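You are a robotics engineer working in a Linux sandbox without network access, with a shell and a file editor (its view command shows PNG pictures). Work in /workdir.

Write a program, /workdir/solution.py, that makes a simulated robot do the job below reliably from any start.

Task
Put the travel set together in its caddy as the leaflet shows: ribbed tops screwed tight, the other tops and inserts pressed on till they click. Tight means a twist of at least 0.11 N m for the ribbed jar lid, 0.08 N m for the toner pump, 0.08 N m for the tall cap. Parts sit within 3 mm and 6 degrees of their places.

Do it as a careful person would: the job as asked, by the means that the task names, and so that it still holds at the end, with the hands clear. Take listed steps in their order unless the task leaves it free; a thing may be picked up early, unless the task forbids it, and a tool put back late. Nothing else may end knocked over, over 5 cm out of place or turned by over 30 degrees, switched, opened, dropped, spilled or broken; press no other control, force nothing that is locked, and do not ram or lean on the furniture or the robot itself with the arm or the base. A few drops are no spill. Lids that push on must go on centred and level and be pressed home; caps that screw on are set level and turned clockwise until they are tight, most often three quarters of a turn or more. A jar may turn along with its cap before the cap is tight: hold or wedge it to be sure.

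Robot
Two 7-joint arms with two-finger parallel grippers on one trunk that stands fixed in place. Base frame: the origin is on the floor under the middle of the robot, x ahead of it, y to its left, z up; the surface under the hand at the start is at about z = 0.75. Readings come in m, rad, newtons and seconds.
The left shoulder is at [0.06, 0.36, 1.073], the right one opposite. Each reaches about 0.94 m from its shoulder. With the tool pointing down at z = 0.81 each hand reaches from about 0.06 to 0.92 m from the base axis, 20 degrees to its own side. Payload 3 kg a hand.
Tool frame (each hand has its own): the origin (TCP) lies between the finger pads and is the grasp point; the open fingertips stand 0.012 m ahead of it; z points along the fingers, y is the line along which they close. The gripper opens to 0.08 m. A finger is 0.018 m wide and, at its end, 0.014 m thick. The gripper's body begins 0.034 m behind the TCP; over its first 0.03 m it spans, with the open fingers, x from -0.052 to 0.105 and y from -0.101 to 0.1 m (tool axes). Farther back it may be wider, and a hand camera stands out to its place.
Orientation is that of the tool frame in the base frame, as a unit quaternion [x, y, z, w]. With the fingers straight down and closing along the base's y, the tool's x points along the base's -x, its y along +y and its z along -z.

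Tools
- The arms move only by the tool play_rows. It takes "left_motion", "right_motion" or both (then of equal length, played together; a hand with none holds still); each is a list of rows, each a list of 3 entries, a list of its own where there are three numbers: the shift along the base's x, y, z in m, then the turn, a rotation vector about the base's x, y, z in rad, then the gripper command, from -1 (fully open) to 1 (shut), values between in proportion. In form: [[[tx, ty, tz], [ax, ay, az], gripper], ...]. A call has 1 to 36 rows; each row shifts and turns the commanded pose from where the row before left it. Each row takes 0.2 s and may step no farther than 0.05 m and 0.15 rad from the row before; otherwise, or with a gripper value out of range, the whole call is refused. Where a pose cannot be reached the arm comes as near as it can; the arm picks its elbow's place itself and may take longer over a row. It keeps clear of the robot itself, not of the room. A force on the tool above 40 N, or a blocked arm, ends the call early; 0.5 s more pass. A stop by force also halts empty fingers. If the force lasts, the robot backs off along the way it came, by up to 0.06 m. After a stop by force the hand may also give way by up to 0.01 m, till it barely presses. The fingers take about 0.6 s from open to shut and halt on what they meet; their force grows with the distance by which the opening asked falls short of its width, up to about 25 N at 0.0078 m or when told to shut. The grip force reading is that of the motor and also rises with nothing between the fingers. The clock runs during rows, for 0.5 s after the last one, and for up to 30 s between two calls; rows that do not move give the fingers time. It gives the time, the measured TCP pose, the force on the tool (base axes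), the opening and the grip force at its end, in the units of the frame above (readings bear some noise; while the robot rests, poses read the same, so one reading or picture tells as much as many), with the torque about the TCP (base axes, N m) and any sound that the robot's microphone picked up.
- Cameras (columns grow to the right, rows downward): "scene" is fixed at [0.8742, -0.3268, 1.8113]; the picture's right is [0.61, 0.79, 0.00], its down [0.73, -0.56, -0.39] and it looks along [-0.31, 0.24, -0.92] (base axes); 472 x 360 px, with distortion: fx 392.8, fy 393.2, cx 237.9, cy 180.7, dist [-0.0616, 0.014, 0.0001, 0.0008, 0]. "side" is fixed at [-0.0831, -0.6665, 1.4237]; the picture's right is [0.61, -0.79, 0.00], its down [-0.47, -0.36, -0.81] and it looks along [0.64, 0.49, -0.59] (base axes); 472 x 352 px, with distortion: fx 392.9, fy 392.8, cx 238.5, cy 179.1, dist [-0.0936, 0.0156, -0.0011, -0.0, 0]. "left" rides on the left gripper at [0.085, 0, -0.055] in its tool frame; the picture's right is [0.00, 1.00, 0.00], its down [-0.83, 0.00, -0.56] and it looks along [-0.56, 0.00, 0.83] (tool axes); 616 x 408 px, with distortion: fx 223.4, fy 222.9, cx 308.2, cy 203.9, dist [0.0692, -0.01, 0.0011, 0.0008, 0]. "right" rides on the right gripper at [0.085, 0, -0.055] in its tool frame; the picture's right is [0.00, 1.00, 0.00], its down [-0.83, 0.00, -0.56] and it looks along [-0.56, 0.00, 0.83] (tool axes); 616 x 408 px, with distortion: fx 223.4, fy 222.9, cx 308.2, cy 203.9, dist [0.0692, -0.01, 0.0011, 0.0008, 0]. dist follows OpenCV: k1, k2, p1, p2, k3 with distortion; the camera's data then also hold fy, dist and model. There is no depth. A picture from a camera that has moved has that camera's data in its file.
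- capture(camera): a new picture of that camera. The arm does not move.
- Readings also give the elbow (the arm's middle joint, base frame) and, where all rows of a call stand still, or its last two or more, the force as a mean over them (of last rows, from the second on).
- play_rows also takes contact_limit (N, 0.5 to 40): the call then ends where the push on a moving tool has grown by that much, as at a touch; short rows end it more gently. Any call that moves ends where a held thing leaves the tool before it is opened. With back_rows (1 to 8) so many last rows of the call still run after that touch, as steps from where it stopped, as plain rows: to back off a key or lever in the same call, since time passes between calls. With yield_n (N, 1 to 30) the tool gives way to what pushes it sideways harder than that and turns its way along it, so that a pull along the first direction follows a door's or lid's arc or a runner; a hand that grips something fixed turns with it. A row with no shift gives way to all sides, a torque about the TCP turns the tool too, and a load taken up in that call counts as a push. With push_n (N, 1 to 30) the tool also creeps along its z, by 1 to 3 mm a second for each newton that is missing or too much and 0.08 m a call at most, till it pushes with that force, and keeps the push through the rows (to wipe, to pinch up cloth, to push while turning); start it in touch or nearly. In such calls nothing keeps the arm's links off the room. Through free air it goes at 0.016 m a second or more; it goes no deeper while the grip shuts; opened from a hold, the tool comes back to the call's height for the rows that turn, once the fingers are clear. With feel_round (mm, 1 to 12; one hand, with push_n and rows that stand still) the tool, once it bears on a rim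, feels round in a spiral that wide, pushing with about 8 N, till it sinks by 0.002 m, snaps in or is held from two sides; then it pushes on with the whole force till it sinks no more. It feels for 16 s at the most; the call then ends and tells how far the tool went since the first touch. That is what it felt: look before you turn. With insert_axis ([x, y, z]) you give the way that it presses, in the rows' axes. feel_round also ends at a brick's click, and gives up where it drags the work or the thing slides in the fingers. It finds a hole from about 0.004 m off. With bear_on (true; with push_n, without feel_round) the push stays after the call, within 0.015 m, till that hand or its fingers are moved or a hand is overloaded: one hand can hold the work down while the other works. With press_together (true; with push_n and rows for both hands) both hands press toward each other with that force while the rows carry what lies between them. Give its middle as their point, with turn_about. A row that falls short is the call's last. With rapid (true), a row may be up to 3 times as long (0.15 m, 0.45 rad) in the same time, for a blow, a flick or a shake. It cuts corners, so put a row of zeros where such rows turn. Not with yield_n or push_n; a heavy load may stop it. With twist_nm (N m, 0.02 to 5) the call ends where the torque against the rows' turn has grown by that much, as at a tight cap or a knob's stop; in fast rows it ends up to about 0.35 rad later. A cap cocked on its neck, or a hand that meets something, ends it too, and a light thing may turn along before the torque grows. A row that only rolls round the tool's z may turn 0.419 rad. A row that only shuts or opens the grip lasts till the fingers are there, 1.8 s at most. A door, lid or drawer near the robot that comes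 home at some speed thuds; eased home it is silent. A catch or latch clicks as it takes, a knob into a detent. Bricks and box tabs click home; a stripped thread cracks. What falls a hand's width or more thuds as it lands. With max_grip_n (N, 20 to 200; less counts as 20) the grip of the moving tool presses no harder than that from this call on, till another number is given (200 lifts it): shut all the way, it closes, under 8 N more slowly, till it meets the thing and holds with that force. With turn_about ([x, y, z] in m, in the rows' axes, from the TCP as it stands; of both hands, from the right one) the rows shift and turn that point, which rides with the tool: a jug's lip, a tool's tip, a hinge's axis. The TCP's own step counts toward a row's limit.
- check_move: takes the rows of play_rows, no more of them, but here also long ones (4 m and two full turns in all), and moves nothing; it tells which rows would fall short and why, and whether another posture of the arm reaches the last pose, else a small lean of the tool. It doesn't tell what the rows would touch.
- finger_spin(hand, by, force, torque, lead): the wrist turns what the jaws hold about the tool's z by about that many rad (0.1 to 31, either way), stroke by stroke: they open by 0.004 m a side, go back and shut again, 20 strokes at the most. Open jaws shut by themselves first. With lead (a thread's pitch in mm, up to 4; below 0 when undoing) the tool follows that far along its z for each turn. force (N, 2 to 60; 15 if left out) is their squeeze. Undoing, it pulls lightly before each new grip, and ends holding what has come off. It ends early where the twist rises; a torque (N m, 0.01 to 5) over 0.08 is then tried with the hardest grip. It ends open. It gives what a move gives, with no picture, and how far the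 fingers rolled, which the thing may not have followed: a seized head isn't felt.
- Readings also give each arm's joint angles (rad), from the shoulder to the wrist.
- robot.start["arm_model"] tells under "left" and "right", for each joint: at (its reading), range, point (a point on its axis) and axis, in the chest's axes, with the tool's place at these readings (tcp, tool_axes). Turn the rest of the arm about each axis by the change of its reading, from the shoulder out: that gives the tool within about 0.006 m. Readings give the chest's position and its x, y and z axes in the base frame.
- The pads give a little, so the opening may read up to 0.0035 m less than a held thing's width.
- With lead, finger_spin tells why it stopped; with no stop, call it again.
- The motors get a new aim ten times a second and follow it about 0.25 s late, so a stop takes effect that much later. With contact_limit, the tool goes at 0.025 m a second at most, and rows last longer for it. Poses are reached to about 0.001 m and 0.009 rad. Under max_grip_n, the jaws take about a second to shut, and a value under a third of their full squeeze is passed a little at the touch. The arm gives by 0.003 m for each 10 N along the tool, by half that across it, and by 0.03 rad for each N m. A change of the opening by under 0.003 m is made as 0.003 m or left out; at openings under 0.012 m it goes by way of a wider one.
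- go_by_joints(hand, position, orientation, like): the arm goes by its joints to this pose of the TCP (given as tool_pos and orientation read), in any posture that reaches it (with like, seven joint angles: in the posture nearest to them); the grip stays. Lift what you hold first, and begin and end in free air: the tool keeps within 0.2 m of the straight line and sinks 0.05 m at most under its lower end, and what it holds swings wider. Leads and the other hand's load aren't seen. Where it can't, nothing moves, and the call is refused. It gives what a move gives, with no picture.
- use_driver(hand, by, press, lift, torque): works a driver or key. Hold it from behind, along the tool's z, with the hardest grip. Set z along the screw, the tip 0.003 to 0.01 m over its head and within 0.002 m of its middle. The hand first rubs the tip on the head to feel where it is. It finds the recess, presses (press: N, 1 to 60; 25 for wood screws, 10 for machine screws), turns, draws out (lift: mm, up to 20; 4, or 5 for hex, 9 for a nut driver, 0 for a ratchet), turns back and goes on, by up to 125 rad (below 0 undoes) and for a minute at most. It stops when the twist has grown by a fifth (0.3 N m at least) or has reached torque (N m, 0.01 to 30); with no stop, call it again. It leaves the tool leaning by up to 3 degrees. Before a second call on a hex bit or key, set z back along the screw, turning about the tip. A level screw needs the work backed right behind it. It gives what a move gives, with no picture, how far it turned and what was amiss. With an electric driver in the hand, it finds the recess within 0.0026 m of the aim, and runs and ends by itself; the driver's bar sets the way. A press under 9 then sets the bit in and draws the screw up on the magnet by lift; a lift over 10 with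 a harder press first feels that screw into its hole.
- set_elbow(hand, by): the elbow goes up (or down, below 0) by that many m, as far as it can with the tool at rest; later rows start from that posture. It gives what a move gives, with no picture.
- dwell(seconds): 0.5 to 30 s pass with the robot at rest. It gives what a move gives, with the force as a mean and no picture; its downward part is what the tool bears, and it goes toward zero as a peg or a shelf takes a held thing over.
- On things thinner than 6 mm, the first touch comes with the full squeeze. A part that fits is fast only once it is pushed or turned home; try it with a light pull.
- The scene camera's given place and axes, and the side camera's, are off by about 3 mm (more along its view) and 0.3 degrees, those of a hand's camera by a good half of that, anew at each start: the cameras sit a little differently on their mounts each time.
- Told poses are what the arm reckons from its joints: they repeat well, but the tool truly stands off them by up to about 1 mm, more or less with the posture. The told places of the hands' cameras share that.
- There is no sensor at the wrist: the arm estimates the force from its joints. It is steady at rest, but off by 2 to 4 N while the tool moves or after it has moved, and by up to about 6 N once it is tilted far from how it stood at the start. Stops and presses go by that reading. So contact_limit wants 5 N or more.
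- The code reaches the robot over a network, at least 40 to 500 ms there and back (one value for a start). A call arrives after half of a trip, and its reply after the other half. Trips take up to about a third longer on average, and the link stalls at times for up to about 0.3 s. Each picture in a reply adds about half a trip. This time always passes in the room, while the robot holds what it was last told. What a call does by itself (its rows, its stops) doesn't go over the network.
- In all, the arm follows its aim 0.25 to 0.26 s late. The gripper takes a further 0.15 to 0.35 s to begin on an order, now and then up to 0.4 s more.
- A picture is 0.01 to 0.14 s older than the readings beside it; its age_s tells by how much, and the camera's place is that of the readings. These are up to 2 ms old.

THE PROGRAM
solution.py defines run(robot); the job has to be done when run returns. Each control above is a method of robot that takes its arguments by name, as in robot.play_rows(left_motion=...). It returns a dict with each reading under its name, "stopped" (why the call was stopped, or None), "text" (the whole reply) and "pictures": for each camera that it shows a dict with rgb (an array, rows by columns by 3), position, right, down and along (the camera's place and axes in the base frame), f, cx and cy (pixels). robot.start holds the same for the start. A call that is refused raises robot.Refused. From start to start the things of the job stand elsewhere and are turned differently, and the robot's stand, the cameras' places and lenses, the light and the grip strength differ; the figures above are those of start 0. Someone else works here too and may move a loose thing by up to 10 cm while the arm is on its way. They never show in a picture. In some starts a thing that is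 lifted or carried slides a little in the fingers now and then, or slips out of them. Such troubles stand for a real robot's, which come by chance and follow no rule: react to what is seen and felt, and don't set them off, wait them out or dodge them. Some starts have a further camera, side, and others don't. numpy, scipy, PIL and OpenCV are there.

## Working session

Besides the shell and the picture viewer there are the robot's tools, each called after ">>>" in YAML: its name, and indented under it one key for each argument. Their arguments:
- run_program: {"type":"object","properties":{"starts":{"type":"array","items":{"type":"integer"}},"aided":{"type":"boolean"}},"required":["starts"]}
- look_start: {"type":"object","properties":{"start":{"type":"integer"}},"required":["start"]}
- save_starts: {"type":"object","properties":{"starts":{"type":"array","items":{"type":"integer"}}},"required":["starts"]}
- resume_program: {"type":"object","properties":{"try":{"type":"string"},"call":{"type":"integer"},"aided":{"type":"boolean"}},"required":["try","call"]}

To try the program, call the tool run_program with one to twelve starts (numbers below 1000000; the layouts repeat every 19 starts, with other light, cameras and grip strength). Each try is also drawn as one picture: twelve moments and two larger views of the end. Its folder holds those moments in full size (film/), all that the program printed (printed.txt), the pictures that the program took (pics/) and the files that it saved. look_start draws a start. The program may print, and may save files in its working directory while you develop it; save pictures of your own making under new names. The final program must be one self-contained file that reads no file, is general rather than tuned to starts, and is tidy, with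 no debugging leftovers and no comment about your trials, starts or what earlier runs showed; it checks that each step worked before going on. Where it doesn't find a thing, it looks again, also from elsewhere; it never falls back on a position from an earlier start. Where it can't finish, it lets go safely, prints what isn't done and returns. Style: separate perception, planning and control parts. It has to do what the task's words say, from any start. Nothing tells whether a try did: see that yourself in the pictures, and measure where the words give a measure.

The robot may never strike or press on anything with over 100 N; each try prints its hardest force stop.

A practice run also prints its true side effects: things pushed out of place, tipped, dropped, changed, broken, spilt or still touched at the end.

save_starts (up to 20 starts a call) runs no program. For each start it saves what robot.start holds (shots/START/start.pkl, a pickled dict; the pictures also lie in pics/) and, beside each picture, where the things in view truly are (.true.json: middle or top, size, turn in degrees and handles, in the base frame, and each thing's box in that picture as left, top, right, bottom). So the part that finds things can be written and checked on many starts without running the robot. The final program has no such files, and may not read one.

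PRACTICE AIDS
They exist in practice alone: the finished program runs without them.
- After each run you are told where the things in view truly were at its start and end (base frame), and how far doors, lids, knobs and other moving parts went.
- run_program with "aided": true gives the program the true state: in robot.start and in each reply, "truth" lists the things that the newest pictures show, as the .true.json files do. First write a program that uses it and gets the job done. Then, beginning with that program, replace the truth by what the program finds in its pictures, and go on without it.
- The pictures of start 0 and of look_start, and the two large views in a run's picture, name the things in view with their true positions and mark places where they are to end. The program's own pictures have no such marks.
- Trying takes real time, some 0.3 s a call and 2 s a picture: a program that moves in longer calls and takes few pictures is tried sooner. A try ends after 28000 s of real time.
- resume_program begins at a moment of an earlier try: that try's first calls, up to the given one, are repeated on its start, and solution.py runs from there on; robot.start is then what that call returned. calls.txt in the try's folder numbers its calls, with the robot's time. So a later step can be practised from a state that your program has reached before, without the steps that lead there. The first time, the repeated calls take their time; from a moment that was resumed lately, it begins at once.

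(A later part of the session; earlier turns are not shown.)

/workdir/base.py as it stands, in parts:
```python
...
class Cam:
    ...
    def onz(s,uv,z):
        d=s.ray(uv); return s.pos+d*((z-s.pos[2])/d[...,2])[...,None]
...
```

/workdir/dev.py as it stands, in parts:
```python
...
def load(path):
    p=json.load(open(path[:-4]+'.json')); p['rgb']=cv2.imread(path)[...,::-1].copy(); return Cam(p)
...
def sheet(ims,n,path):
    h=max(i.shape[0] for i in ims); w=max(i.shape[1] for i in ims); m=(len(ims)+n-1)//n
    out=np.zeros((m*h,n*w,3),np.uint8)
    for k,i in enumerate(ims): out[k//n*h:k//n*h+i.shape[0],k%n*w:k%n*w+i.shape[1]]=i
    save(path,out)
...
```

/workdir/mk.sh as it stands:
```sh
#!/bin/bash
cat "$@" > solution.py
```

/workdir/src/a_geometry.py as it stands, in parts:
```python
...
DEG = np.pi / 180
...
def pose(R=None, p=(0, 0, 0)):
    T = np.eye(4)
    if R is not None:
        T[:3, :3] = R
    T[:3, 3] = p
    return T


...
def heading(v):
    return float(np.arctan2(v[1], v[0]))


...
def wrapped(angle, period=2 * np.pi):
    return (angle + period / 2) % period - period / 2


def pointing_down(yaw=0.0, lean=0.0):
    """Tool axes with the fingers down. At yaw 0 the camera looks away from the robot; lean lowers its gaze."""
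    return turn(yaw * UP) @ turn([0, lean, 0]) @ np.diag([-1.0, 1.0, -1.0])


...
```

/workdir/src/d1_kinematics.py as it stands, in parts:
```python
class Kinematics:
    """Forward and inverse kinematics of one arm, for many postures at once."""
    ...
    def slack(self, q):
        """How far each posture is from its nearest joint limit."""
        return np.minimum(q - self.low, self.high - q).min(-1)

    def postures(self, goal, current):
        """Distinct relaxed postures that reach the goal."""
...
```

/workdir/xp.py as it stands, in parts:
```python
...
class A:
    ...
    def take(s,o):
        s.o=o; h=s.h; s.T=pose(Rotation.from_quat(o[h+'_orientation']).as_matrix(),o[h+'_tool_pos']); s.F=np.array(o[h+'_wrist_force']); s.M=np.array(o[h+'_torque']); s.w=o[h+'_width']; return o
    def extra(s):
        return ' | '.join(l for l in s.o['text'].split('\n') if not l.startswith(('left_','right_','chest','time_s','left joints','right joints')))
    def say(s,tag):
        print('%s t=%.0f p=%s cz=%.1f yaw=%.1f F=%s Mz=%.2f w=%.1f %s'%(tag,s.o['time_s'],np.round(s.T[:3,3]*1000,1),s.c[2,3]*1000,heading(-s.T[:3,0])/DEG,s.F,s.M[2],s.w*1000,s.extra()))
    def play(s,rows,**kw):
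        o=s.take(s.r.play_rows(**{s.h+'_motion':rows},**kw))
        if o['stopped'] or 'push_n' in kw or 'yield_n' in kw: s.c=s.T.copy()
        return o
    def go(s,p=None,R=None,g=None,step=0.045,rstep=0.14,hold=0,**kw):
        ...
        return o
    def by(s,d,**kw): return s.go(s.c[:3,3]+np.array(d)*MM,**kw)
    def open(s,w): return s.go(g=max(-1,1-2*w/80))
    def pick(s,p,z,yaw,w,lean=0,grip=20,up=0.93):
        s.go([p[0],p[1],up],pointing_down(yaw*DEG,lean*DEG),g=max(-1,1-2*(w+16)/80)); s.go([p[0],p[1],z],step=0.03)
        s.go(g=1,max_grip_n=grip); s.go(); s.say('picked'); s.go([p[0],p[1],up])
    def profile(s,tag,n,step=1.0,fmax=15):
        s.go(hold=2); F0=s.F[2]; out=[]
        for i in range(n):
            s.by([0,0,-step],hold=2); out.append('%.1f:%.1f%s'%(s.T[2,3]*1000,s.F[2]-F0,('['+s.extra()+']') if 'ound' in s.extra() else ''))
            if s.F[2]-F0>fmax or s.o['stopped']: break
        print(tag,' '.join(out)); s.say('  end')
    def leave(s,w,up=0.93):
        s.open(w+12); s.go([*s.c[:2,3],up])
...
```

>>> resume_program:
  try: "runs/008_start0"
  call: 265
  aided: true

```text
start 0: the program ran to its end; ended at 615 s after 98 calls; force stops 0; side effects: none; picture: runs/013_start0/film.png
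truly, at the start (base frame, m): travel caddy middle [0.58, -0.167, 0.762], turned -92.0 degrees; square jar middle [0.566, -0.008, 0.776], turned -147.0 degrees; cream refill middle [0.573, 0.151, 0.779], turned 156.0 degrees; toner bottle middle [0.656, -0.01, 0.798], turned 145.0 degrees; lip balm middle [0.586, 0.09, 0.781], turned -67.0 degrees; roller bottle middle [0.461, 0.131, 0.788], turned -28.0 degrees; roller ball middle [0.608, -0.314, 0.766], turned -21.0 degrees; talc shaker middle [0.531, -0.339, 0.789], turned 40.0 degrees; brush handle middle [0.602, -0.412, 0.783], turned 142.0 degrees; ribbed jar lid middle [0.436, 0.009, 0.767], turned -159.0 degrees; toner pump middle [0.505, 0.216, 0.769], turned 147.0 degrees; pump button middle [0.439, 0.189, 0.763], turned 26.0 degrees; narrow cover middle [0.701, 0.3, 0.762], turned -89.0 degrees; balm cap middle [0.549, 0.272, 0.76], turned 1.0 degrees; ball holder middle [0.474, 0.074, 0.766], turned 3.0 degrees; tall cap middle [0.457, -0.315, 0.772], turned -173.0 degrees
truly, at the end (base frame, m): travel caddy middle [0.58, -0.166, 0.762], turned -93.0 degrees; square jar middle [0.549, -0.096, 0.776], turned 175.0 degrees; toner bottle middle [0.617, -0.101, 0.798], turned 178.0 degrees; lip balm middle [0.546, -0.165, 0.781], turned -68.0 degrees; roller bottle middle [0.615, -0.168, 0.788], turned -118.0 degrees; roller ball middle [0.608, -0.314, 0.766], turned -21.0 degrees; talc shaker middle [0.611, -0.235, 0.789], turned 40.0 degrees; brush handle middle [0.543, -0.232, 0.783], turned 142.0 degrees; ribbed jar lid middle [0.549, -0.096, 0.802], turned 77.0 degrees; toner pump middle [0.618, -0.101, 0.825], turned 131.0 degrees; pump button middle [0.439, 0.189, 0.763], turned 26.0 degrees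; narrow cover middle [0.701, 0.3, 0.762], turned -89.0 degrees; balm cap middle [0.55, 0.272, 0.761], turned -1.0 degrees; ball holder middle [0.615, -0.168, 0.823], turned 4.0 degrees; tall cap middle [0.457, -0.314, 0.772], turned -173.0 degrees; talc sifter middle [0.611, -0.235, 0.824], turned 32.0 degrees
picked t=458 p=[461.4 131.1 802.2] cz=802.0 yaw=-0.3 F=[-0.8 -0.2  0.3] Mz=0.05 w=34.6 
roller in well (46) 803.7:0.6 802.8:0.2 802.3:1.2 802.2:3.1 802.2:4.9 802.1:6.5
  end t=477 p=[ 614.  -168.4  802.1] cz=798.0 yaw=-90.3 F=[0.2 0.6 7.3] Mz=-0.01 w=34.6 

picked t=488 p=[656.8 -10.2 815.9] cz=815.0 yaw=-35.3 F=[-0.8  0.4  0.3] Mz=-0.03 w=35.7 
toner in well (59) 817.0:-0.3 816.1:0.0 816.0:2.3 815.9:4.8 815.9:4.7 815.8:6.7
  end t=505 p=[617.  -99.4 815.8] cz=811.0 yaw=-2.9 F=[-1.2  0.9  7.7] Mz=-0.01 w=35.7 

picked t=517 p=[474.7  73.9 777.7] cz=776.0 yaw=-90.2 F=[ 0.2 -0.3 -0.8] Mz=-0.07 w=25.8 
holder (20) 845.8:-0.1 844.7:0.3 843.7:0.2 842.6:0.2 842.1:1.2 841.7:2.1 840.9:2.8 840.7:3.2 840.4:4.5 840.1:6.1 840.0:6.2 839.6:7.7 838.9:8.6 838.7:9.2 838.3:10.3 837.9:12.4 837.8:12.3 837.5:13.4 833.8:11.4 833.8:11.5 833.8:13.7 833.8:14.8
  end t=560 p=[ 615.2 -168.1  833.8] cz=823.0 yaw=-90.2 F=[-0.6  0.7 15.6] Mz=-0.03 w=25.8 

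pump [0.503 0.214 0.769]
pump t=575 p=[521.4 203.1 774.5] cz=770.0 yaw=-31.5 F=[ 1.7 -1.1  9.8] Mz=-0.10 w=26.2 
[-1.51935978e-16  2.05878470e-16  1.00000000e+00]
pump (tip z-63) 857.3:1.1 856.3:1.7 855.4:1.5 854.1:0.9 853.4:0.8 852.5:1.1 851.4:1.4 850.6:1.3 849.4:2.0 848.4:2.0 847.5:1.4 847.2:3.9 847.2:6.0 847.1:7.6
  end t=608 p=[617.1 -97.9 847.1] cz=842.5 yaw=-60.6 F=[-2.1  0.   9.1] Mz=0.02 w=26.2 
{'name': 'toner pump', 'centre': [0.618, -0.101, 0.825], 'size': [0.027, 0.027, 0.089], 'yaw': 131.0, 'tilt': 8, 'foot_top_z': [0.779, 0.871]}
```

```bash
cd /workdir; ls runs/013_start0/pics; python3 - <<'E'
from dev import *
import glob
f=sorted(glob.glob('runs/013_start0/pics/*_left.png'))[-4:]
sheet([cv2.convertScaleAbs(load(x).rgb,alpha=1.4) for x in f],2,'tmp/a.png')
E
```

```text
310_scene.json
310_scene.png
312_scene.json
312_scene.png
384_left.json
384_left.png
391_left.json
391_left.png
409_left.json
409_left.png
413_left.json
413_left.png
```

View /workdir/tmp/a.png

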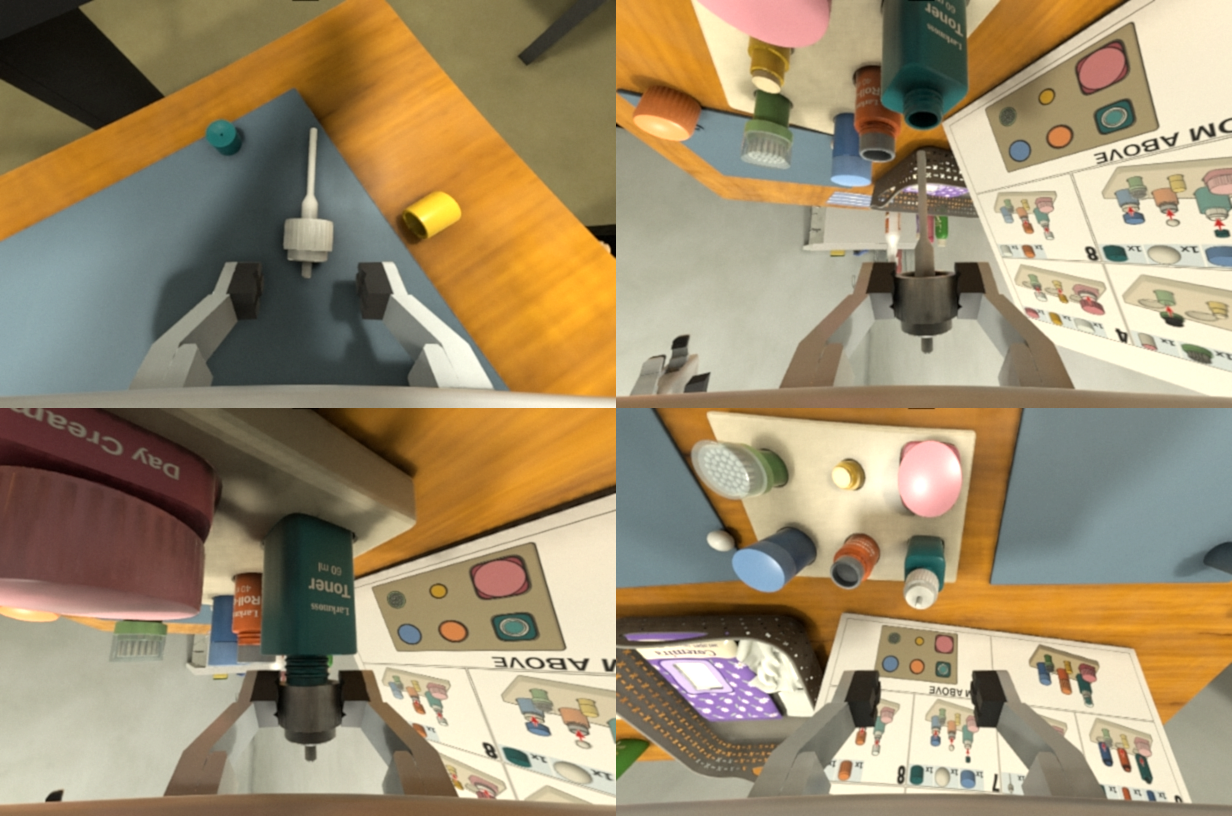

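```bash
cd /workdir; python3 - <<'E'
from dev import *
c=load('start0/pics/000_left.png'); s=c.onz([367,183],0.816); print(s)
ax=np.array([np.cos(np.radians(-32)),np.sin(np.radians(-32)),0]); d=s-[0.5214,0.2031,0.7745]; print(d@ax,d@np.cross([0,0,1],ax),d[2])
E
cat > e9.py <<'E'
def run(robot):
    L=A(robot,'left'); R=A(robot,'right'); log=[]
    def tr(a,b,cam):
        t={x['name']:x for x in robot.capture(camera=cam)['truth']}
        try: return 'caddy %s body %s cap %s rel %.0f z %.3f tilt %s'%(t['travel caddy']['yaw'],t[a]['yaw'],t[b]['yaw'],wrapped(t[b]['yaw']-t[a]['yaw'],360),t[b]['centre'][2],t[b]['tilt'])
        except KeyError as e: return 'no %s'%e
    P=np.array([0.617,-0.1005])
    L.open(44); L.go(R=pointing_down(90*DEG)); L.go([*P,0.852],step=0.02); L.go(g=1,max_grip_n=200); L.go(); L.say('collar'); print(tr('toner bottle','toner pump','left'))
    L.play([[[0,0,0],[0,0,0],1]]*6,push_n=5); L.say('push'); print(tr('toner bottle','toner pump','left'))
    for k in range(4):
        o=L.play([[[0,0,0],[0,0,-0.2],1]]*15,push_n=7,twist_nm=0.2); L.say('turn'); print(tr('toner bottle','toner pump','left'))
        if o['stopped']: break
        L.open(38); L.go(R=pointing_down(0)); L.go(R=pointing_down(90*DEG)); L.go(g=1); L.go()
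    for k in range(4):
        L.play([[[0,0,0],[0,0,-0.04],1]]*2+[[[0,0,0],[0,0,0],1]]*2,push_n=8); L.say(tr('toner bottle','toner pump','left'))
    L.leave(27,0.97)
    L.pick([0.439,0.189],0.770,111,18,up=0.97,grip=200); L.go([*P,0.97],pointing_down(-90*DEG)); L.go([*P,0.882],step=0.02)
    L.play([[[0,0,0],[0,0,0],1]]*25,push_n=20); L.say('button'); print(L.o['text']); L.leave(18,0.97); print(tr('toner bottle','pump button','left'))
    L.go([0.42,0.4,1.06],pointing_down()); R.take(L.o); R.c=R.T.copy()
    Q=np.array([0.615,-0.168])
    R.pick([0.608,-0.314],0.772,90,20,up=0.97,grip=200); R.go([*Q,0.97],pointing_down(90*DEG)); R.go([*Q,0.852],step=0.02); R.profile('ball (16)',22,1.0,20); R.leave(20,0.97); print(tr('roller bottle','roller ball','right'))
    R.pick([0.457,-0.314],0.787,0,40,up=0.97,grip=200); R.go([*Q,0.97],pointing_down(90*DEG)); R.go([*Q,0.86],step=0.02); R.profile('tall',22,1.0,5); print(tr('roller bottle','tall cap','right'))
E
sed -i "s/('\['+s.extra()+'\]') if 'ound' in s.extra() else ''/s.extra()[:80]/" xp.py; ./mk.sh src/a_geometry.py xp.py e9.py; tail -1 runs/013_start0/calls.txt
```

```text
[0.62479457 0.21800301 0.816     ]
0.0797861783881879 0.06742924830210982 0.04149999999999998
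363 615.0 s capture
```

>>> resume_program:
  try: "runs/013_start0"
  call: 363
  aided: true

```text
start 0: the program ran to its end; ended at 770 s after 86 calls; force stops 2, the hardest at 40 N; side effects: ts roller cap is still touched; picture: runs/014_start0/film.png
truly, at the start (base frame, m): travel caddy middle [0.58, -0.167, 0.762], turned -92.0 degrees; square jar middle [0.566, -0.008, 0.776], turned -147.0 degrees; cream refill middle [0.573, 0.151, 0.779], turned 156.0 degrees; toner bottle middle [0.656, -0.01, 0.798], turned 145.0 degrees; lip balm middle [0.586, 0.09, 0.781], turned -67.0 degrees; roller bottle middle [0.461, 0.131, 0.788], turned -28.0 degrees; roller ball middle [0.608, -0.314, 0.766], turned -21.0 degrees; talc shaker middle [0.531, -0.339, 0.789], turned 40.0 degrees; brush handle middle [0.602, -0.412, 0.783], turned 142.0 degrees; ribbed jar lid middle [0.436, 0.009, 0.767], turned -159.0 degrees; toner pump middle [0.505, 0.216, 0.769], turned 147.0 degrees; pump button middle [0.439, 0.189, 0.763], turned 26.0 degrees; narrow cover middle [0.701, 0.3, 0.762], turned -89.0 degrees; balm cap middle [0.549, 0.272, 0.76], turned 1.0 degrees; ball holder middle [0.474, 0.074, 0.766], turned 3.0 degrees; tall cap middle [0.457, -0.315, 0.772], turned -173.0 degrees
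truly, at the end (base frame, m): travel caddy middle [0.581, -0.166, 0.762], turned -93.0 degrees; square jar middle [0.55, -0.096, 0.776], turned 175.0 degrees; toner bottle middle [0.619, -0.1, 0.798], turned 170.0 degrees; lip balm middle [0.547, -0.164, 0.781], turned -69.0 degrees; roller bottle middle [0.616, -0.168, 0.789], turned -117.0 degrees; roller ball middle [0.606, -0.314, 0.766], turned -21.0 degrees; talc shaker middle [0.611, -0.236, 0.789], turned 40.0 degrees; brush handle middle [0.544, -0.232, 0.783], turned 141.0 degrees; ribbed jar lid middle [0.55, -0.096, 0.802], turned 77.0 degrees; toner pump middle [0.619, -0.1, 0.817], turned -106.0 degrees; pump button middle [0.475, 0.137, 0.763], turned 59.0 degrees; narrow cover middle [0.701, 0.3, 0.762], turned -89.0 degrees; balm cap middle [0.55, 0.272, 0.761], turned -1.0 degrees; ball holder middle [0.616, -0.167, 0.823], turned 4.0 degrees; tall cap middle [0.616, -0.167, 0.834], turned -80.0 degrees; talc cap middle [0.611, -0.236, 0.826], turned -34.0 degrees
98, 2.487, -0.133, 1.026, -0.436]
right_elbow: [0.0101, -0.3731, 1.3961]
left joints allow a turn about the tool's z of: [5.585, 0.0]
chest position: [-0.0001, -0.0, 1.0732]
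chest axes: [[1.0, 0.0, 0.0], [0.0, 1.0, 0.0], [0.0, 0.0, 1.0]]
stops so far: 1, the hardest at 40 N
caddy -93.0 body 170.0 cap 59.0 rel -111 z 0.763 tilt 0
STOP t=694 p=[ 607.2 -315.3  782.7] cz=782.7 yaw=90.2 F=[-2.3 -1.7 -0.4] Mz=-0.15 w=36.1 stops so far: 2, the hardest at 40 N | stopped in row 7 (right hand): the force on the tool passed its limit at 40 N (the readings are from after the stop); the commanded pose is now the measured one
picked t=696 p=[ 609.1 -315.3  787.4] cz=782.7 yaw=90.2 F=[-1.3 -1.5  8.9] Mz=0.00 w=0.0 stops so far: 2, the hardest at 40 N
ball (16) 851.0:0.0stops so far: 2, the hardest at 40 N 850.0:0.6stops so far: 2, the hardest at 40 N 849.1:0.3stops so far: 2, the hardest at 40 N 848.2:0.5stops so far: 2, the hardest at 40 N 847.3:0.5stops so far: 2, the hardest at 40 N 846.2:0.8stops so far: 2, the hardest at 40 N 845.2:0.7stops so far: 2, the hardest at 40 N 844.9:2.7stops so far: 2, the hardest at 40 N 844.8:5.1stops so far: 2, the hardest at 40 N 844.8:7.3stops so far: 2, the hardest at 40 N 844.8:8.9stops so far: 2, the hardest at 40 N 844.8:11.2stops so far: 2, the hardest at 40 N 844.8:13.1stops so far: 2, the hardest at 40 N 844.7:14.8stops so far: 2, the hardest at 40 N 844.7:17.0stops so far: 2, the hardest at 40 N 844.6:19.3stops so far: 2, the hardest at 40 N 844.6:21.3stops so far: 2, the hardest at 40 N
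  end t=732 p=[ 616.1 -166.4  844.6] cz=835.0 yaw=90.2 F=[-6.1 -0.2 21.1] Mz=0.03 w=0.0 stops so far: 2, the hardest at 40 N
caddy -93.0 body -118.0 cap -21.0 rel 97 z 0.766 tilt 10
picked t=745 p=[ 456.6 -313.7  788.4] cz=787.0 yaw=0.1 F=[-1.7  0.9  3.4] Mz=-0.15 w=36.1 stops so far: 2, the hardest at 40 N
tall 859.8:0.6stops so far: 2, the hardest at 40 N 858.9:0.4stops so far: 2, the hardest at 40 N 857.9:0.9stops so far: 2, the hardest at 40 N 857.0:1.5stops so far: 2, the hardest at 40 N 856.1:3.8stops so far: 2, the hardest at 40 N 854.8:1.1stops so far: 2, the hardest at 40 N 853.8:1.6stops so far: 2, the hardest at 40 N 852.9:1.0stops so far: 2, the hardest at 40 N 852.5:3.9stops so far: 2, the hardest at 40 N 852.4:6.5stops so far: 2, the hardest at 40 N
  end t=769 p=[ 614.9 -167.3  852.4] cz=850.0 yaw=89.8 F=[-2.7 -1.2  5.1] Mz=0.03 w=33.8 stops so far: 2, the hardest at 40 N
caddy -93.0 body -117.0 cap -80.0 rel 37 z 0.834 tilt 1
```

```bash
cd /workdir; head -24 runs/014_start0/printed.txt | cut -c1-330
```

```text
collar t=625 p=[ 617.2 -100.1  852. ] cz=852.0 yaw=89.8 F=[-0.1 -0.4  0.9] Mz=0.03 w=26.2 
caddy -93.0 body 178.0 cap 131.0 rel -47 z 0.826 tilt 6
push t=628 p=[617.7 -99.9 850.6] cz=850.6 yaw=89.8 F=[-0.4 -0.7  3.8] Mz=-0.01 w=26.2 
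caddy -93.0 body 178.0 cap 132.0 rel -46 z 0.825 tilt 6
turn t=633 p=[ 617.3 -101.1  844.2] cz=844.2 yaw=-82.0 F=[-1.5 -1.4  5.8] Mz=-0.09 w=25.8 
caddy -93.0 body 172.0 cap -39.0 rel 149 z 0.818 tilt 2
turn t=646 p=[ 617.9 -100.2  840.3] cz=840.3 yaw=39.9 F=[-0.6 -1.1  1. ] Mz=0.01 w=26.2 stopped in row 6 (left hand): the torque grew by the amount asked; the commanded pose is now the measured one
caddy -93.0 body 178.0 cap -89.0 rel 93 z 0.818 tilt 0
caddy -93.0 body 173.0 cap -93.0 rel 94 z 0.818 tilt 0 t=649 p=[ 618.4 -100.   840.2] cz=840.2 yaw=35.7 F=[-3.4  0.7  7.2] Mz=0.20 w=26.2 
caddy -93.0 body 170.0 cap -98.0 rel 92 z 0.818 tilt 0 t=651 p=[ 618.4 -100.4  840.2] cz=840.2 yaw=31.6 F=[-4.4  1.3  8.9] Mz=0.44 w=26.2 
caddy -93.0 body 170.0 cap -102.0 rel 88 z 0.818 tilt 0 t=653 p=[ 618.5 -100.5  840.2] cz=840.2 yaw=27.4 F=[-4.1  1.1  7.3] Mz=0.55 w=26.2 
caddy -93.0 body 170.0 cap -107.0 rel 83 z 0.817 tilt 0 t=656 p=[ 618.7 -100.5  840.2] cz=840.2 yaw=22.5 F=[-2.6  1.5  7.7] Mz=0.58 w=26.2 
STOP t=667 p=[438.2 189.2 768.4] cz=768.4 yaw=110.1 F=[-0.9 -0.6  0.1] Mz=-0.01 w=34.2 stops so far: 1, the hardest at 40 N | stopped in row 7 (left hand): the force on the tool passed its limit at 40 N (the readings are from after the stop); the commanded pose is now the measured one
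picked t=670 p=[438.1 189.1 768.5] cz=768.4 yaw=110.1 F=[-0.9 -0.3  0. ] Mz=-0.02 w=17.5 stops so far: 1, the hardest at 40 N
button t=679 p=[475.  137.3 855.9] cz=855.9 yaw=140.4 F=[-0.6  0.1 -0.1] Mz=0.04 w=17.5 left hand out of reach, approached as far as the arm can: row 12 (row 12: joint 2, 7 at its end (1 is at the shoulder); short by 0.0 m and 0.0 rad) | stops so far: 1, the hardest at 40 N
time_s: 678.8
left_tool_pos: [0.475, 0.1373, 0.8559]
left_orientation: [0.941, -0.339, -0.003, 0.004]
left_wrist_force: [-0.6, 0.1, -0.1]
left_mean force: [0.05, 0.36, 0.48]
left_torque: [0.01, 0.1, 0.04]
left_width: 0.0175
left_grasp_force: 25.0
left_joint angles: [1.984, 1.735, -1.588, 2.37, 1.674, 1.709, 2.073]
```

```bash
cd /workdir; tail -1 runs/014_start0/calls.txt; python3 - <<'E'
s=open('xp.py').read()
s=s.replace("'right joints')","'right joints','stops so far')")
s=s.replace("    def by(s","""    def jump(s,p,R,q7=None):
        if not hasattr(s,'K'): o=s.r.start; s.K=Kinematics(o['arm_model'][s.h],pose(np.array(o['chest axes']).T,o['chest position']))
        T=pose(R,p); q0=np.array(s.o[s.h+'_joint angles']); c=s.K.postures(T,q0)
        q=min(c,key=lambda q:0.2*np.abs(q-q0).max()+6*max(0,0.4-s.K.slack(q))+1.5*abs(q[2]))
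        s.take(s.r.go_by_joints(hand=s.h,position=T[:3,3].tolist(),orientation=Rotation.from_matrix(R).as_quat().tolist(),like=q.tolist())); s.c=T
    def by(s""")
open('xp.py','w').write(s)
E
cat > e10.py <<'E'
def run(robot):
    R=A(robot,'right'); R.g=1
    def tr(a='roller bottle',b='tall cap',cam='right'):
        t={x['name']:x for x in robot.capture(camera=cam)['truth']}
        try: return 'caddy %s body %s cap %s rel %.0f z %.3f tilt %s'%(t['travel caddy']['yaw'],t[a]['yaw'],t[b]['yaw'],wrapped(t[b]['yaw']-t[a]['yaw'],360),t[b]['centre'][2],t[b]['tilt'])
        except KeyError as e: return 'no %s'%e
    print(R.o['right_joint angles'],tr())
    for push in (3,6,6,10,10,14):
        for k in range(3):
            o=R.play([[[0,0,0],[0,0,-0.13],1]]*8+[[[0,0,0],[0,0,0],1]]*2,push_n=push); R.say('push %d %s'%(push,tr()))
        R.open(46); R.go([*R.c[:2,3],0.85],R=pointing_down(0)); R.go(R=pointing_down(90*DEG)); R.go(g=1); R.go()
E
./mk.sh src/a_geometry.py src/d1_kinematics.py xp.py e10.py
```

```text
449 769.6 s capture
```

>>> resume_program:
  try: "runs/014_start0"
  call: 449
  aided: true

```text
start 0: the program ran to its end; ended at 904 s after 67 calls; force stops 2, the hardest at 40 N; side effects: ts roller cap is still touched; picture: runs/015_start0/film.png
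truly, at the start (base frame, m): travel caddy middle [0.58, -0.167, 0.762], turned -92.0 degrees; square jar middle [0.566, -0.008, 0.776], turned -147.0 degrees; cream refill middle [0.573, 0.151, 0.779], turned 156.0 degrees; toner bottle middle [0.656, -0.01, 0.798], turned 145.0 degrees; lip balm middle [0.586, 0.09, 0.781], turned -67.0 degrees; roller bottle middle [0.461, 0.131, 0.788], turned -28.0 degrees; roller ball middle [0.608, -0.314, 0.766], turned -21.0 degrees; talc shaker middle [0.531, -0.339, 0.789], turned 40.0 degrees; brush handle middle [0.602, -0.412, 0.783], turned 142.0 degrees; ribbed jar lid middle [0.436, 0.009, 0.767], turned -159.0 degrees; toner pump middle [0.505, 0.216, 0.769], turned 147.0 degrees; pump button middle [0.439, 0.189, 0.763], turned 26.0 degrees; narrow cover middle [0.701, 0.3, 0.762], turned -89.0 degrees; balm cap middle [0.549, 0.272, 0.76], turned 1.0 degrees; ball holder middle [0.474, 0.074, 0.766], turned 3.0 degrees; tall cap middle [0.457, -0.315, 0.772], turned -173.0 degrees
truly, at the end (base frame, m): travel caddy middle [0.582, -0.166, 0.762], turned -93.0 degrees; square jar middle [0.551, -0.096, 0.776], turned 175.0 degrees; toner bottle middle [0.62, -0.1, 0.798], turned 170.0 degrees; lip balm middle [0.548, -0.164, 0.781], turned -69.0 degrees; roller bottle middle [0.617, -0.167, 0.789], turned -20.0 degrees; roller ball middle [0.606, -0.314, 0.766], turned -21.0 degrees; talc shaker middle [0.612, -0.235, 0.789], turned 40.0 degrees; brush handle middle [0.545, -0.232, 0.783], turned 141.0 degrees; ribbed jar lid middle [0.551, -0.096, 0.802], turned 77.0 degrees; toner pump middle [0.62, -0.1, 0.817], turned -106.0 degrees; pump button middle [0.475, 0.137, 0.763], turned 59.0 degrees;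 narrow cover middle [0.701, 0.3, 0.762], turned -89.0 degrees; balm cap middle [0.55, 0.272, 0.761], turned -1.0 degrees; ball holder middle [0.616, -0.167, 0.823], turned 101.0 degrees; tall cap middle [0.616, -0.167, 0.831], turned -73.0 degrees; talc cap middle [0.612, -0.235, 0.826], turned -34.0 degrees
60.0 rel -77 z 0.834 tilt 1 t=777 p=[ 615.3 -167.1  851.2] cz=851.2 yaw=-29.5 F=[-1.7  0.5  3.1] Mz=-0.10 w=33.8 
push 3 caddy -93.0 body -124.0 cap 101.0 rel -135 z 0.833 tilt 1 t=780 p=[ 615.3 -167.6  850.9] cz=850.9 yaw=-89.0 F=[-0.6  0.4  2.8] Mz=-0.02 w=33.8 
push 6 caddy -93.0 body -126.0 cap 42.0 rel 168 z 0.832 tilt 0 t=796 p=[ 615.9 -167.6  847.4] cz=847.4 yaw=30.9 F=[-1.8  0.   5.3] Mz=-0.15 w=33.8 
push 6 caddy -93.0 body -126.0 cap -18.0 rel 108 z 0.832 tilt 0 t=799 p=[ 615.5 -167.7  846.9] cz=846.9 yaw=-29.0 F=[-3.3  0.9  6.3] Mz=-0.05 w=33.8 
push 6 caddy -93.0 body -127.0 cap -78.0 rel 49 z 0.831 tilt 0 t=803 p=[ 615.5 -167.7  846.4] cz=846.4 yaw=-88.5 F=[-3.8 -0.6  6.3] Mz=-0.07 w=33.8 
push 6 caddy -93.0 body -129.0 cap -137.0 rel -8 z 0.831 tilt 0 t=818 p=[ 616.2 -167.2  845.5] cz=845.5 yaw=30.5 F=[-2.8  0.2  6.7] Mz=-0.10 w=33.8 
push 6 caddy -93.0 body -158.0 cap 163.0 rel -39 z 0.831 tilt 0 t=822 p=[ 616.1 -167.3  845.2] cz=845.2 yaw=-29.0 F=[-3.3 -1.2  7. ] Mz=-0.07 w=33.8 
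push 6 caddy -93.0 body 146.0 cap 104.0 rel -42 z 0.831 tilt 0 t=825 p=[ 615.6 -168.1  845.1] cz=845.1 yaw=-88.5 F=[-3.4 -1.7  6.8] Mz=-0.09 w=33.8 
push 10 caddy -93.0 body 97.0 cap 44.0 rel -53 z 0.830 tilt 1 t=840 p=[ 616.5 -167.5  846.6] cz=846.6 yaw=30.4 F=[-3.3  0.3 10.2] Mz=-0.01 w=33.8 
push 10 caddy -93.0 body 37.0 cap -16.0 rel -53 z 0.830 tilt 0 t=843 p=[ 616.3 -167.4  846.6] cz=846.6 yaw=-29.5 F=[-2.9 -1.3 11. ] Mz=-0.04 w=33.8 
push 10 caddy -93.0 body -22.0 cap -75.0 rel -53 z 0.830 tilt 0 t=847 p=[ 615.5 -167.4  846.4] cz=846.4 yaw=-89.0 F=[-4.2 -0.9 10.4] Mz=-0.14 w=33.8 
push 10 caddy -93.0 body -82.0 cap -135.0 rel -53 z 0.830 tilt 0 t=862 p=[ 616.  -167.4  844.6] cz=844.6 yaw=30.7 F=[-2.7  0.   9.6] Mz=0.01 w=34.2 
push 10 caddy -93.0 body -142.0 cap 165.0 rel -53 z 0.830 tilt 1 t=866 p=[ 616.5 -167.7  844.4] cz=844.4 yaw=-29.2 F=[-2.4 -0.9 10.9] Mz=0.01 w=34.2 
push 10 caddy -93.0 body 158.0 cap 106.0 rel -52 z 0.830 tilt 0 t=869 p=[ 616.1 -167.2  844.2] cz=844.2 yaw=-88.7 F=[-0.9  0.8  7.8] Mz=0.02 w=34.2 
push 14 caddy -93.0 body 99.0 cap 46.0 rel -53 z 0.830 tilt 1 t=884 p=[ 616.4 -166.6  844.3] cz=844.3 yaw=30.3 F=[-1.3 -0.9 14. ] Mz=-0.03 w=34.2 
push 14 caddy -93.0 body 40.0 cap -13.0 rel -53 z 0.830 tilt 1 t=888 p=[ 617.  -166.7  843.6] cz=843.6 yaw=-29.1 F=[-3.9 -2.5 14.7] Mz=-0.04 w=34.2 
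push 14 caddy -93.0 body -20.0 cap -73.0 rel -53 z 0.830 tilt 1 t=892 p=[ 616.6 -167.   843.2] cz=843.2 yaw=-88.9 F=[-3.   0.1 14.5] Mz=-0.03 w=34.2
```

```bash
cd /workdir; tail -1 runs/015_start0/calls.txt
cat > e10.py <<'E'
def run(robot):
    R=A(robot,'right'); R.g=1
    print([R.take(robot.dwell(seconds=0.5))['right_torque'][2] for _ in range(6)], [R.take(robot.dwell(seconds=3))['right_torque'][2] for _ in range(4)]); print(R.extra(), [k for k in R.o if 'mean' in k])
    def test(push):
        out=[]
        for tw in (0.03,0.05,0.07,0.09,0.12,0.15,0.2,0.25):
            kw=dict(push_n=push) if push else {}
            if push: R.play([[[0,0,0],[0,0,0],R.g]]*5,**kw)
            y0=heading(-R.T[:3,0]); o=R.play([[[0,0,0],[0,0,-0.03],R.g]]*10,twist_nm=tw,**kw)
            out.append('%.2f:%s%.0f(%.2f)'%(tw,'STOP' if o['stopped'] else '',wrapped(y0-heading(-R.T[:3,0]))/DEG,R.M[2]))
        print('push',push,' '.join(out),R.F,R.T[2,3])
    def back(): R.open(46); R.go([0.6165,-0.1672,0.846],R=pointing_down(0)); R.go(R=pointing_down(90*DEG))
    test(0) if 0 else None
    R.open(46); test(0)
    for push in (6,12,18):
        back(); R.go(g=1); R.go(); test(push)
E
./mk.sh src/a_geometry.py src/d1_kinematics.py xp.py e10.py
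```

```text
516 903.8 s play_rows
```

>>> resume_program:
  try: "runs/015_start0"
  call: 516
  aided: true

```text
start 0: the program ran to its end; ended at 1077 s after 82 calls; force stops 0; side effects: ts roller cap is still touched; picture: runs/016_start0/film.png
truly, at the start (base frame, m): travel caddy middle [0.58, -0.167, 0.762], turned -92.0 degrees; square jar middle [0.566, -0.008, 0.776], turned -147.0 degrees; cream refill middle [0.573, 0.151, 0.779], turned 156.0 degrees; toner bottle middle [0.656, -0.01, 0.798], turned 145.0 degrees; lip balm middle [0.586, 0.09, 0.781], turned -67.0 degrees; roller bottle middle [0.461, 0.131, 0.788], turned -28.0 degrees; roller ball middle [0.608, -0.314, 0.766], turned -21.0 degrees; talc shaker middle [0.531, -0.339, 0.789], turned 40.0 degrees; brush handle middle [0.602, -0.412, 0.783], turned 142.0 degrees; ribbed jar lid middle [0.436, 0.009, 0.767], turned -159.0 degrees; toner pump middle [0.505, 0.216, 0.769], turned 147.0 degrees; pump button middle [0.439, 0.189, 0.763], turned 26.0 degrees; narrow cover middle [0.701, 0.3, 0.762], turned -89.0 degrees; balm cap middle [0.549, 0.272, 0.76], turned 1.0 degrees; ball holder middle [0.474, 0.074, 0.766], turned 3.0 degrees; tall cap middle [0.457, -0.315, 0.772], turned -173.0 degrees
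truly, at the end (base frame, m): travel caddy middle [0.585, -0.165, 0.762], turned -93.0 degrees; square jar middle [0.554, -0.095, 0.776], turned 175.0 degrees; toner bottle middle [0.623, -0.099, 0.798], turned 170.0 degrees; lip balm middle [0.551, -0.163, 0.781], turned -69.0 degrees; roller bottle middle [0.62, -0.166, 0.789], turned -141.0 degrees; roller ball middle [0.606, -0.314, 0.766], turned -21.0 degrees; talc shaker middle [0.615, -0.234, 0.789], turned 40.0 degrees; brush handle middle [0.547, -0.23, 0.783], turned 141.0 degrees; ribbed jar lid middle [0.554, -0.095, 0.802], turned 77.0 degrees; toner pump middle [0.623, -0.099, 0.817], turned -106.0 degrees; pump button middle [0.475, 0.137, 0.763], turned 59.0 degrees; narrow cover middle [0.701, 0.3, 0.762], turned -89.0 degrees; balm cap middle [0.55, 0.272, 0.761], turned -1.0 degrees; tall cap middle [0.621, -0.165, 0.831], turned 167.0 degrees; talc cap middle [0.615, -0.234, 0.826], turned -34.0 degrees; brush head middle [0.547, -0.23, 0.814], turned 14.0 degrees
[-0.1, -0.11, -0.09, -0.09, -0.11, -0.1] [-0.1, -0.11, -0.11, -0.09]
 ['left_mean force', 'right_mean force']
push 0 0.03:STOP6(-0.09) 0.05:STOP9(0.03) 0.07:STOP14(-0.01) 0.09:17(-0.05) 0.12:17(0.04) 0.15:17(-0.08) 0.20:17(-0.13) 0.25:18(0.02) [-1.4  0.8  0.7] 0.8423
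push 6 0.03:STOP1(0.02) 0.05:STOP1(-0.02) 0.07:STOP3(-0.09) 0.09:STOP2(-0.06) 0.12:STOP7(-0.03) 0.15:STOP5(0.08) 0.20:17(-0.03) 0.25:STOP4(-0.04) [-0.8  0.6  0.4] 0.8463
push 12 0.03:STOP0(0.09) 0.05:STOP1(0.02) 0.07:STOP10(-0.10) 0.09:STOP1(-0.02) 0.12:STOP12(-0.03) 0.15:STOP6(0.07) 0.20:17(0.06) 0.25:17(0.18) [-2.4 -1.9 10.7] 0.8433
push 18 0.03:STOP0(-0.04) 0.05:STOP0(-0.07) 0.07:STOP0(0.03) 0.09:STOP2(-0.16) 0.12:STOP1(-0.06) 0.15:STOP3(-0.08) 0.20:STOP13(0.02) 0.25:STOP4(-0.01) [-0.7 -0.1  2.5] 0.84
```

```bash
cd /workdir
cat > e9.py <<'E'
def run(robot):
    L=A(robot,'left'); R=A(robot,'right'); log=[]
    def tr(a='toner bottle',b='toner pump',cam='left'):
        t={x['name']:x for x in robot.capture(camera=cam)['truth']}
        try: return 'body %s cap %s rel %.0f c %s tilt %s'%(t[a]['yaw'],t[b]['yaw'],wrapped(t[b]['yaw']-t[a]['yaw'],360),t[b]['centre'],t[b]['tilt'])
        except KeyError as e: return 'no %s'%e
    P=np.array([0.617,-0.1005])
    L.open(44); L.jump([*P,0.95],pointing_down(0)); L.go([*P,0.850],step=0.02); L.go(g=1,max_grip_n=200); L.go(); L.open(44); print(tr())
    L.go(R=pointing_down(90*DEG)); L.go(g=1); L.go(); L.say(tr()); L.profile('down',12,1.0,6); print(tr())
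    for k in range(3):
        for i in range(6):
            o=L.play([[[0,0,0],[0,0,-0.131],1]]*4,push_n=6); print('%.1f %.2f %s %s %s'%(L.T[2,3]*1000,L.M[2],L.F,tr(),L.extra()))
            if L.M[2]>0.35: break
        if L.M[2]>0.35: break
        L.open(38); L.go([*P,L.c[2,3]+0.001],R=pointing_down(0)); L.go(R=pointing_down(90*DEG)); L.go(g=1); L.go()
    for k in range(6):
        L.play([[[0,0,0],[0,0,-0.04],1]]*2,push_n=8); print('%.1f %.2f %s %s %s'%(L.T[2,3]*1000,L.M[2],L.F,tr(),L.extra()))
    L.leave(27,0.97); L.jump([0.439,0.189,0.9],pointing_down(20*DEG))
    L.pick([0.439,0.189],0.771,20,18,up=0.9,grip=200); L.jump([*P,0.97],pointing_down(-90*DEG)); L.go([*P,0.878],step=0.02)
    L.profile('button',22,1.0,22); L.leave(18,0.97); print(tr('toner bottle','pump button','left'))
    L.jump([0.701,0.3,0.9],pointing_down(0)); L.pick([0.701,0.3],0.770,0,27,up=0.9,grip=200); L.go([0.6,0.2,1.0]); L.jump([*P,0.97],pointing_down(-90*DEG)); L.go([*P,0.885],step=0.02)
    L.profile('cover',30,1.0,22); L.leave(27,0.97); print(tr('toner bottle','narrow cover','left'))
E
./mk.sh src/a_geometry.py src/d1_kinematics.py xp.py e9.py
```

```text
(no output)
```

>>> resume_program:
  try: "runs/013_start0"
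  call: 363
  aided: true

```text
start 0: the program ran to its end; ended at 866 s after 166 calls; force stops 0; side effects: none; picture: runs/017_start0/film.png
truly, at the start (base frame, m): travel caddy middle [0.58, -0.167, 0.762], turned -92.0 degrees; square jar middle [0.566, -0.008, 0.776], turned -147.0 degrees; cream refill middle [0.573, 0.151, 0.779], turned 156.0 degrees; toner bottle middle [0.656, -0.01, 0.798], turned 145.0 degrees; lip balm middle [0.586, 0.09, 0.781], turned -67.0 degrees; roller bottle middle [0.461, 0.131, 0.788], turned -28.0 degrees; roller ball middle [0.608, -0.314, 0.766], turned -21.0 degrees; talc shaker middle [0.531, -0.339, 0.789], turned 40.0 degrees; brush handle middle [0.602, -0.412, 0.783], turned 142.0 degrees; ribbed jar lid middle [0.436, 0.009, 0.767], turned -159.0 degrees; toner pump middle [0.505, 0.216, 0.769], turned 147.0 degrees; pump button middle [0.439, 0.189, 0.763], turned 26.0 degrees; narrow cover middle [0.701, 0.3, 0.762], turned -89.0 degrees; balm cap middle [0.549, 0.272, 0.76], turned 1.0 degrees; ball holder middle [0.474, 0.074, 0.766], turned 3.0 degrees; tall cap middle [0.457, -0.315, 0.772], turned -173.0 degrees
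truly, at the end (base frame, m): travel caddy middle [0.556, -0.187, 0.762], turned -87.0 degrees; square jar middle [0.518, -0.12, 0.776], turned -180.0 degrees; toner bottle middle [0.587, -0.118, 0.798], turned -177.0 degrees; lip balm middle [0.522, -0.188, 0.781], turned -63.0 degrees; roller bottle middle [0.59, -0.185, 0.788], turned -112.0 degrees; roller ball middle [0.608, -0.314, 0.766], turned -21.0 degrees; talc shaker middle [0.592, -0.253, 0.789], turned 46.0 degrees; brush handle middle [0.525, -0.256, 0.783], turned 147.0 degrees; ribbed jar lid middle [0.518, -0.12, 0.802], turned 83.0 degrees; toner pump middle [0.587, -0.118, 0.817], turned -91.0 degrees; pump button middle [0.618, -0.101, 0.781], turned -83.0 degrees; narrow cover middle [0.618, -0.101, 0.786], turned -179.0 degrees; balm cap middle [0.55, 0.272, 0.761], turned -1.0 degrees; ball holder middle [0.59, -0.185, 0.823], turned 9.0 degrees; tall cap middle [0.457, -0.314, 0.772], turned -173.0 degrees; talc cap middle [0.592, -0.253, 0.826], turned -28.0 degrees
0 rel 120 c [0.608, -0.116, 0.82] tilt 14 
849.2 -0.09 [4.6 4.2 6.8] body 177.0 cap -52.0 rel 131 c [0.603, -0.116, 0.821] tilt 16 
849.3 0.01 [4.1 2.  6.7] body 177.0 cap -25.0 rel 158 c [0.602, -0.115, 0.821] tilt 16 
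849.1 -0.08 [3.4 1.2 7.3] body 178.0 cap -3.0 rel 179 c [0.601, -0.114, 0.821] tilt 16 
849.0 -0.12 [4.8 1.6 6.4] body 179.0 cap 20.0 rel -159 c [0.599, -0.113, 0.821] tilt 16 
840.5 -0.13 [0.6 1.4 3.1] body -179.0 cap -54.0 rel 125 c [0.589, -0.113, 0.818] tilt 1 
840.5 -0.11 [ 1.9 -0.3  7. ] body 179.0 cap -56.0 rel 125 c [0.589, -0.112, 0.818] tilt 1 
840.4 -0.05 [ 1.1 -1.5  5.8] body 179.0 cap -56.0 rel 125 c [0.589, -0.112, 0.817] tilt 0 
841.5 0.01 [ 1.8 -2.2  8.2] body -179.0 cap -54.0 rel 125 c [0.587, -0.111, 0.818] tilt 2 
841.2 -0.01 [ 2.1 -2.4  7.7] body -180.0 cap -54.0 rel 126 c [0.587, -0.111, 0.818] tilt 2 
841.3 -0.09 [2.3 0.  5.9] body -179.0 cap -54.0 rel 125 c [0.587, -0.111, 0.818] tilt 2 
835.6 0.00 [-0.4  0.1  2.1] body -176.0 cap -92.0 rel 84 c [0.595, -0.126, 0.821] tilt 14 
831.8 0.01 [-0.1  0.   0.5] body -176.0 cap -92.0 rel 84 c [0.595, -0.126, 0.821] tilt 14 
825.6 -0.05 [-0.9  0.4  2. ] body -176.0 cap -91.0 rel 85 c [0.595, -0.126, 0.821] tilt 14 
822.3 0.07 [-0.5  0.7  2.1] body -176.0 cap -91.0 rel 85 c [0.595, -0.126, 0.821] tilt 14 
818.5 0.06 [0.2 0.3 2.6] body -176.0 cap -91.0 rel 85 c [0.594, -0.126, 0.82] tilt 12 
815.5 -0.05 [0.4 0.9 0.8] body -177.0 cap -92.0 rel 85 c [0.591, -0.126, 0.82] tilt 11 
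picked t=752 p=[439.3 188.9 771.5] cz=771.0 yaw=19.8 F=[-0.4  0.3  0.5] Mz=-0.08 w=17.1 
button 877.7:0.1 876.8:0.5 875.6:0.7 874.4:0.8 873.6:0.5 872.7:0.6 871.7:0.4 870.9:0.7 869.8:0.6 868.9:0.7 867.7:0.4 866.9:0.7 866.0:0.7 864.5:0.4 863.6:0.4 862.6:0.4 861.6:0.7 860.7:1.0 859.7:0.8 858.8:0.9 857.6:0.6 856.8:0.6
  end t=794 p=[ 617.7 -100.5  856.8] cz=856.0 yaw=-90.0 F=[-0.6  0.6  1.9] Mz=0.02 w=17.1 
body -177.0 cap -83.0 rel 94 c [0.618, -0.1, 0.781] tilt 0
picked t=806 p=[701.1 300.3 770.4] cz=770.0 yaw=-0.0 F=[-0.3  0.6  0. ] Mz=-0.04 w=26.2 
cover 884.5:0.0 883.8:-0.2 882.7:0.4 881.6:0.2 880.6:0.4 879.6:0.7 878.6:0.0 877.5:0.6 876.6:0.3 875.7:0.1 874.7:0.4 873.7:0.8 872.8:0.9 871.3:0.8 870.1:1.2 869.4:1.6 868.4:1.5 867.4:1.6 866.4:1.7 865.6:1.4 864.5:1.5 864.4:3.8 864.4:5.6 864.3:7.0 864.2:8.5 864.2:9.6 864.1:11.2 864.1:12.7 864.0:14.4 864.2:15.9
  end t=861 p=[ 618.3 -101.9  864.2] cz=855.0 yaw=-90.0 F=[-1.2  1.5 16.5] Mz=-0.17 w=26.2 
body -177.0 cap -179.0 rel -2 c [0.618, -0.101, 0.786] tilt 0
```

```bash
cd /workdir; head -14 runs/017_start0/printed.txt | cut -c1-300;  python3 - <<'E'
from dev import *
import glob
f=sorted(glob.glob('runs/017_start0/pics/*_left.png'))[1:]
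sheet([cv2.resize(cv2.convertScaleAbs(load(x).rgb,alpha=1.3)[130:380,183:433],(300,300)) for x in f[:12]],4,'tmp/a.png')
E
```

```text
body 178.0 cap 131.0 rel -47 c [0.618, -0.101, 0.825] tilt 8
body 178.0 cap 133.0 rel -45 c [0.618, -0.1, 0.826] tilt 2 t=632 p=[ 617.1 -100.1  850.3] cz=850.0 yaw=89.9 F=[0.5 0.3 0.3] Mz=-0.09 w=26.2 
down 849.2:0.1 848.2:0.5 847.2:0.5 846.2:0.6 845.1:0.8 844.1:1.1 844.0:3.4 843.8:4.1 843.8:3.9 843.8:5.8 843.5:6.6
  end t=651 p=[ 618.2 -100.9  843.5] cz=839.0 yaw=89.9 F=[-0.3  0.9  7. ] Mz=0.03 w=25.8 
body 177.0 cap 133.0 rel -44 c [0.618, -0.101, 0.819] tilt 0
843.1 0.09 [-0.6 -0.3  6.2] body 177.0 cap 103.0 rel -74 c [0.618, -0.101, 0.819] tilt 0 
842.9 0.04 [-1.   2.1  6.6] body 176.0 cap 73.0 rel -103 c [0.618, -0.101, 0.818] tilt 0 
842.6 -0.08 [-0.3 -0.1  5.4] body 176.0 cap 43.0 rel -133 c [0.618, -0.101, 0.818] tilt 0 
842.6 -0.03 [-1.7  2.1  6.5] body 175.0 cap 13.0 rel -162 c [0.618, -0.101, 0.818] tilt 0 
842.2 0.01 [0.6 1.  5.6] body 175.0 cap -17.0 rel 168 c [0.618, -0.101, 0.818] tilt 0 
841.9 -0.02 [-0.4  0.9  5.8] body 175.0 cap -47.0 rel 138 c [0.618, -0.101, 0.817] tilt 0 
847.7 -0.16 [1.5 3.5 4.2] body 178.0 cap -70.0 rel 112 c [0.609, -0.116, 0.82] tilt 13 
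848.2 -0.02 [2.6 3.2 6.9] body 177.0 cap -63.0 rel 120 c [0.608, -0.116, 0.82] tilt 14 
849.2 -0.09 [4.6 4.2 6.8] body 177.0 cap -52.0 rel 131 c [0.603, -0.116, 0.821] tilt 16 
```

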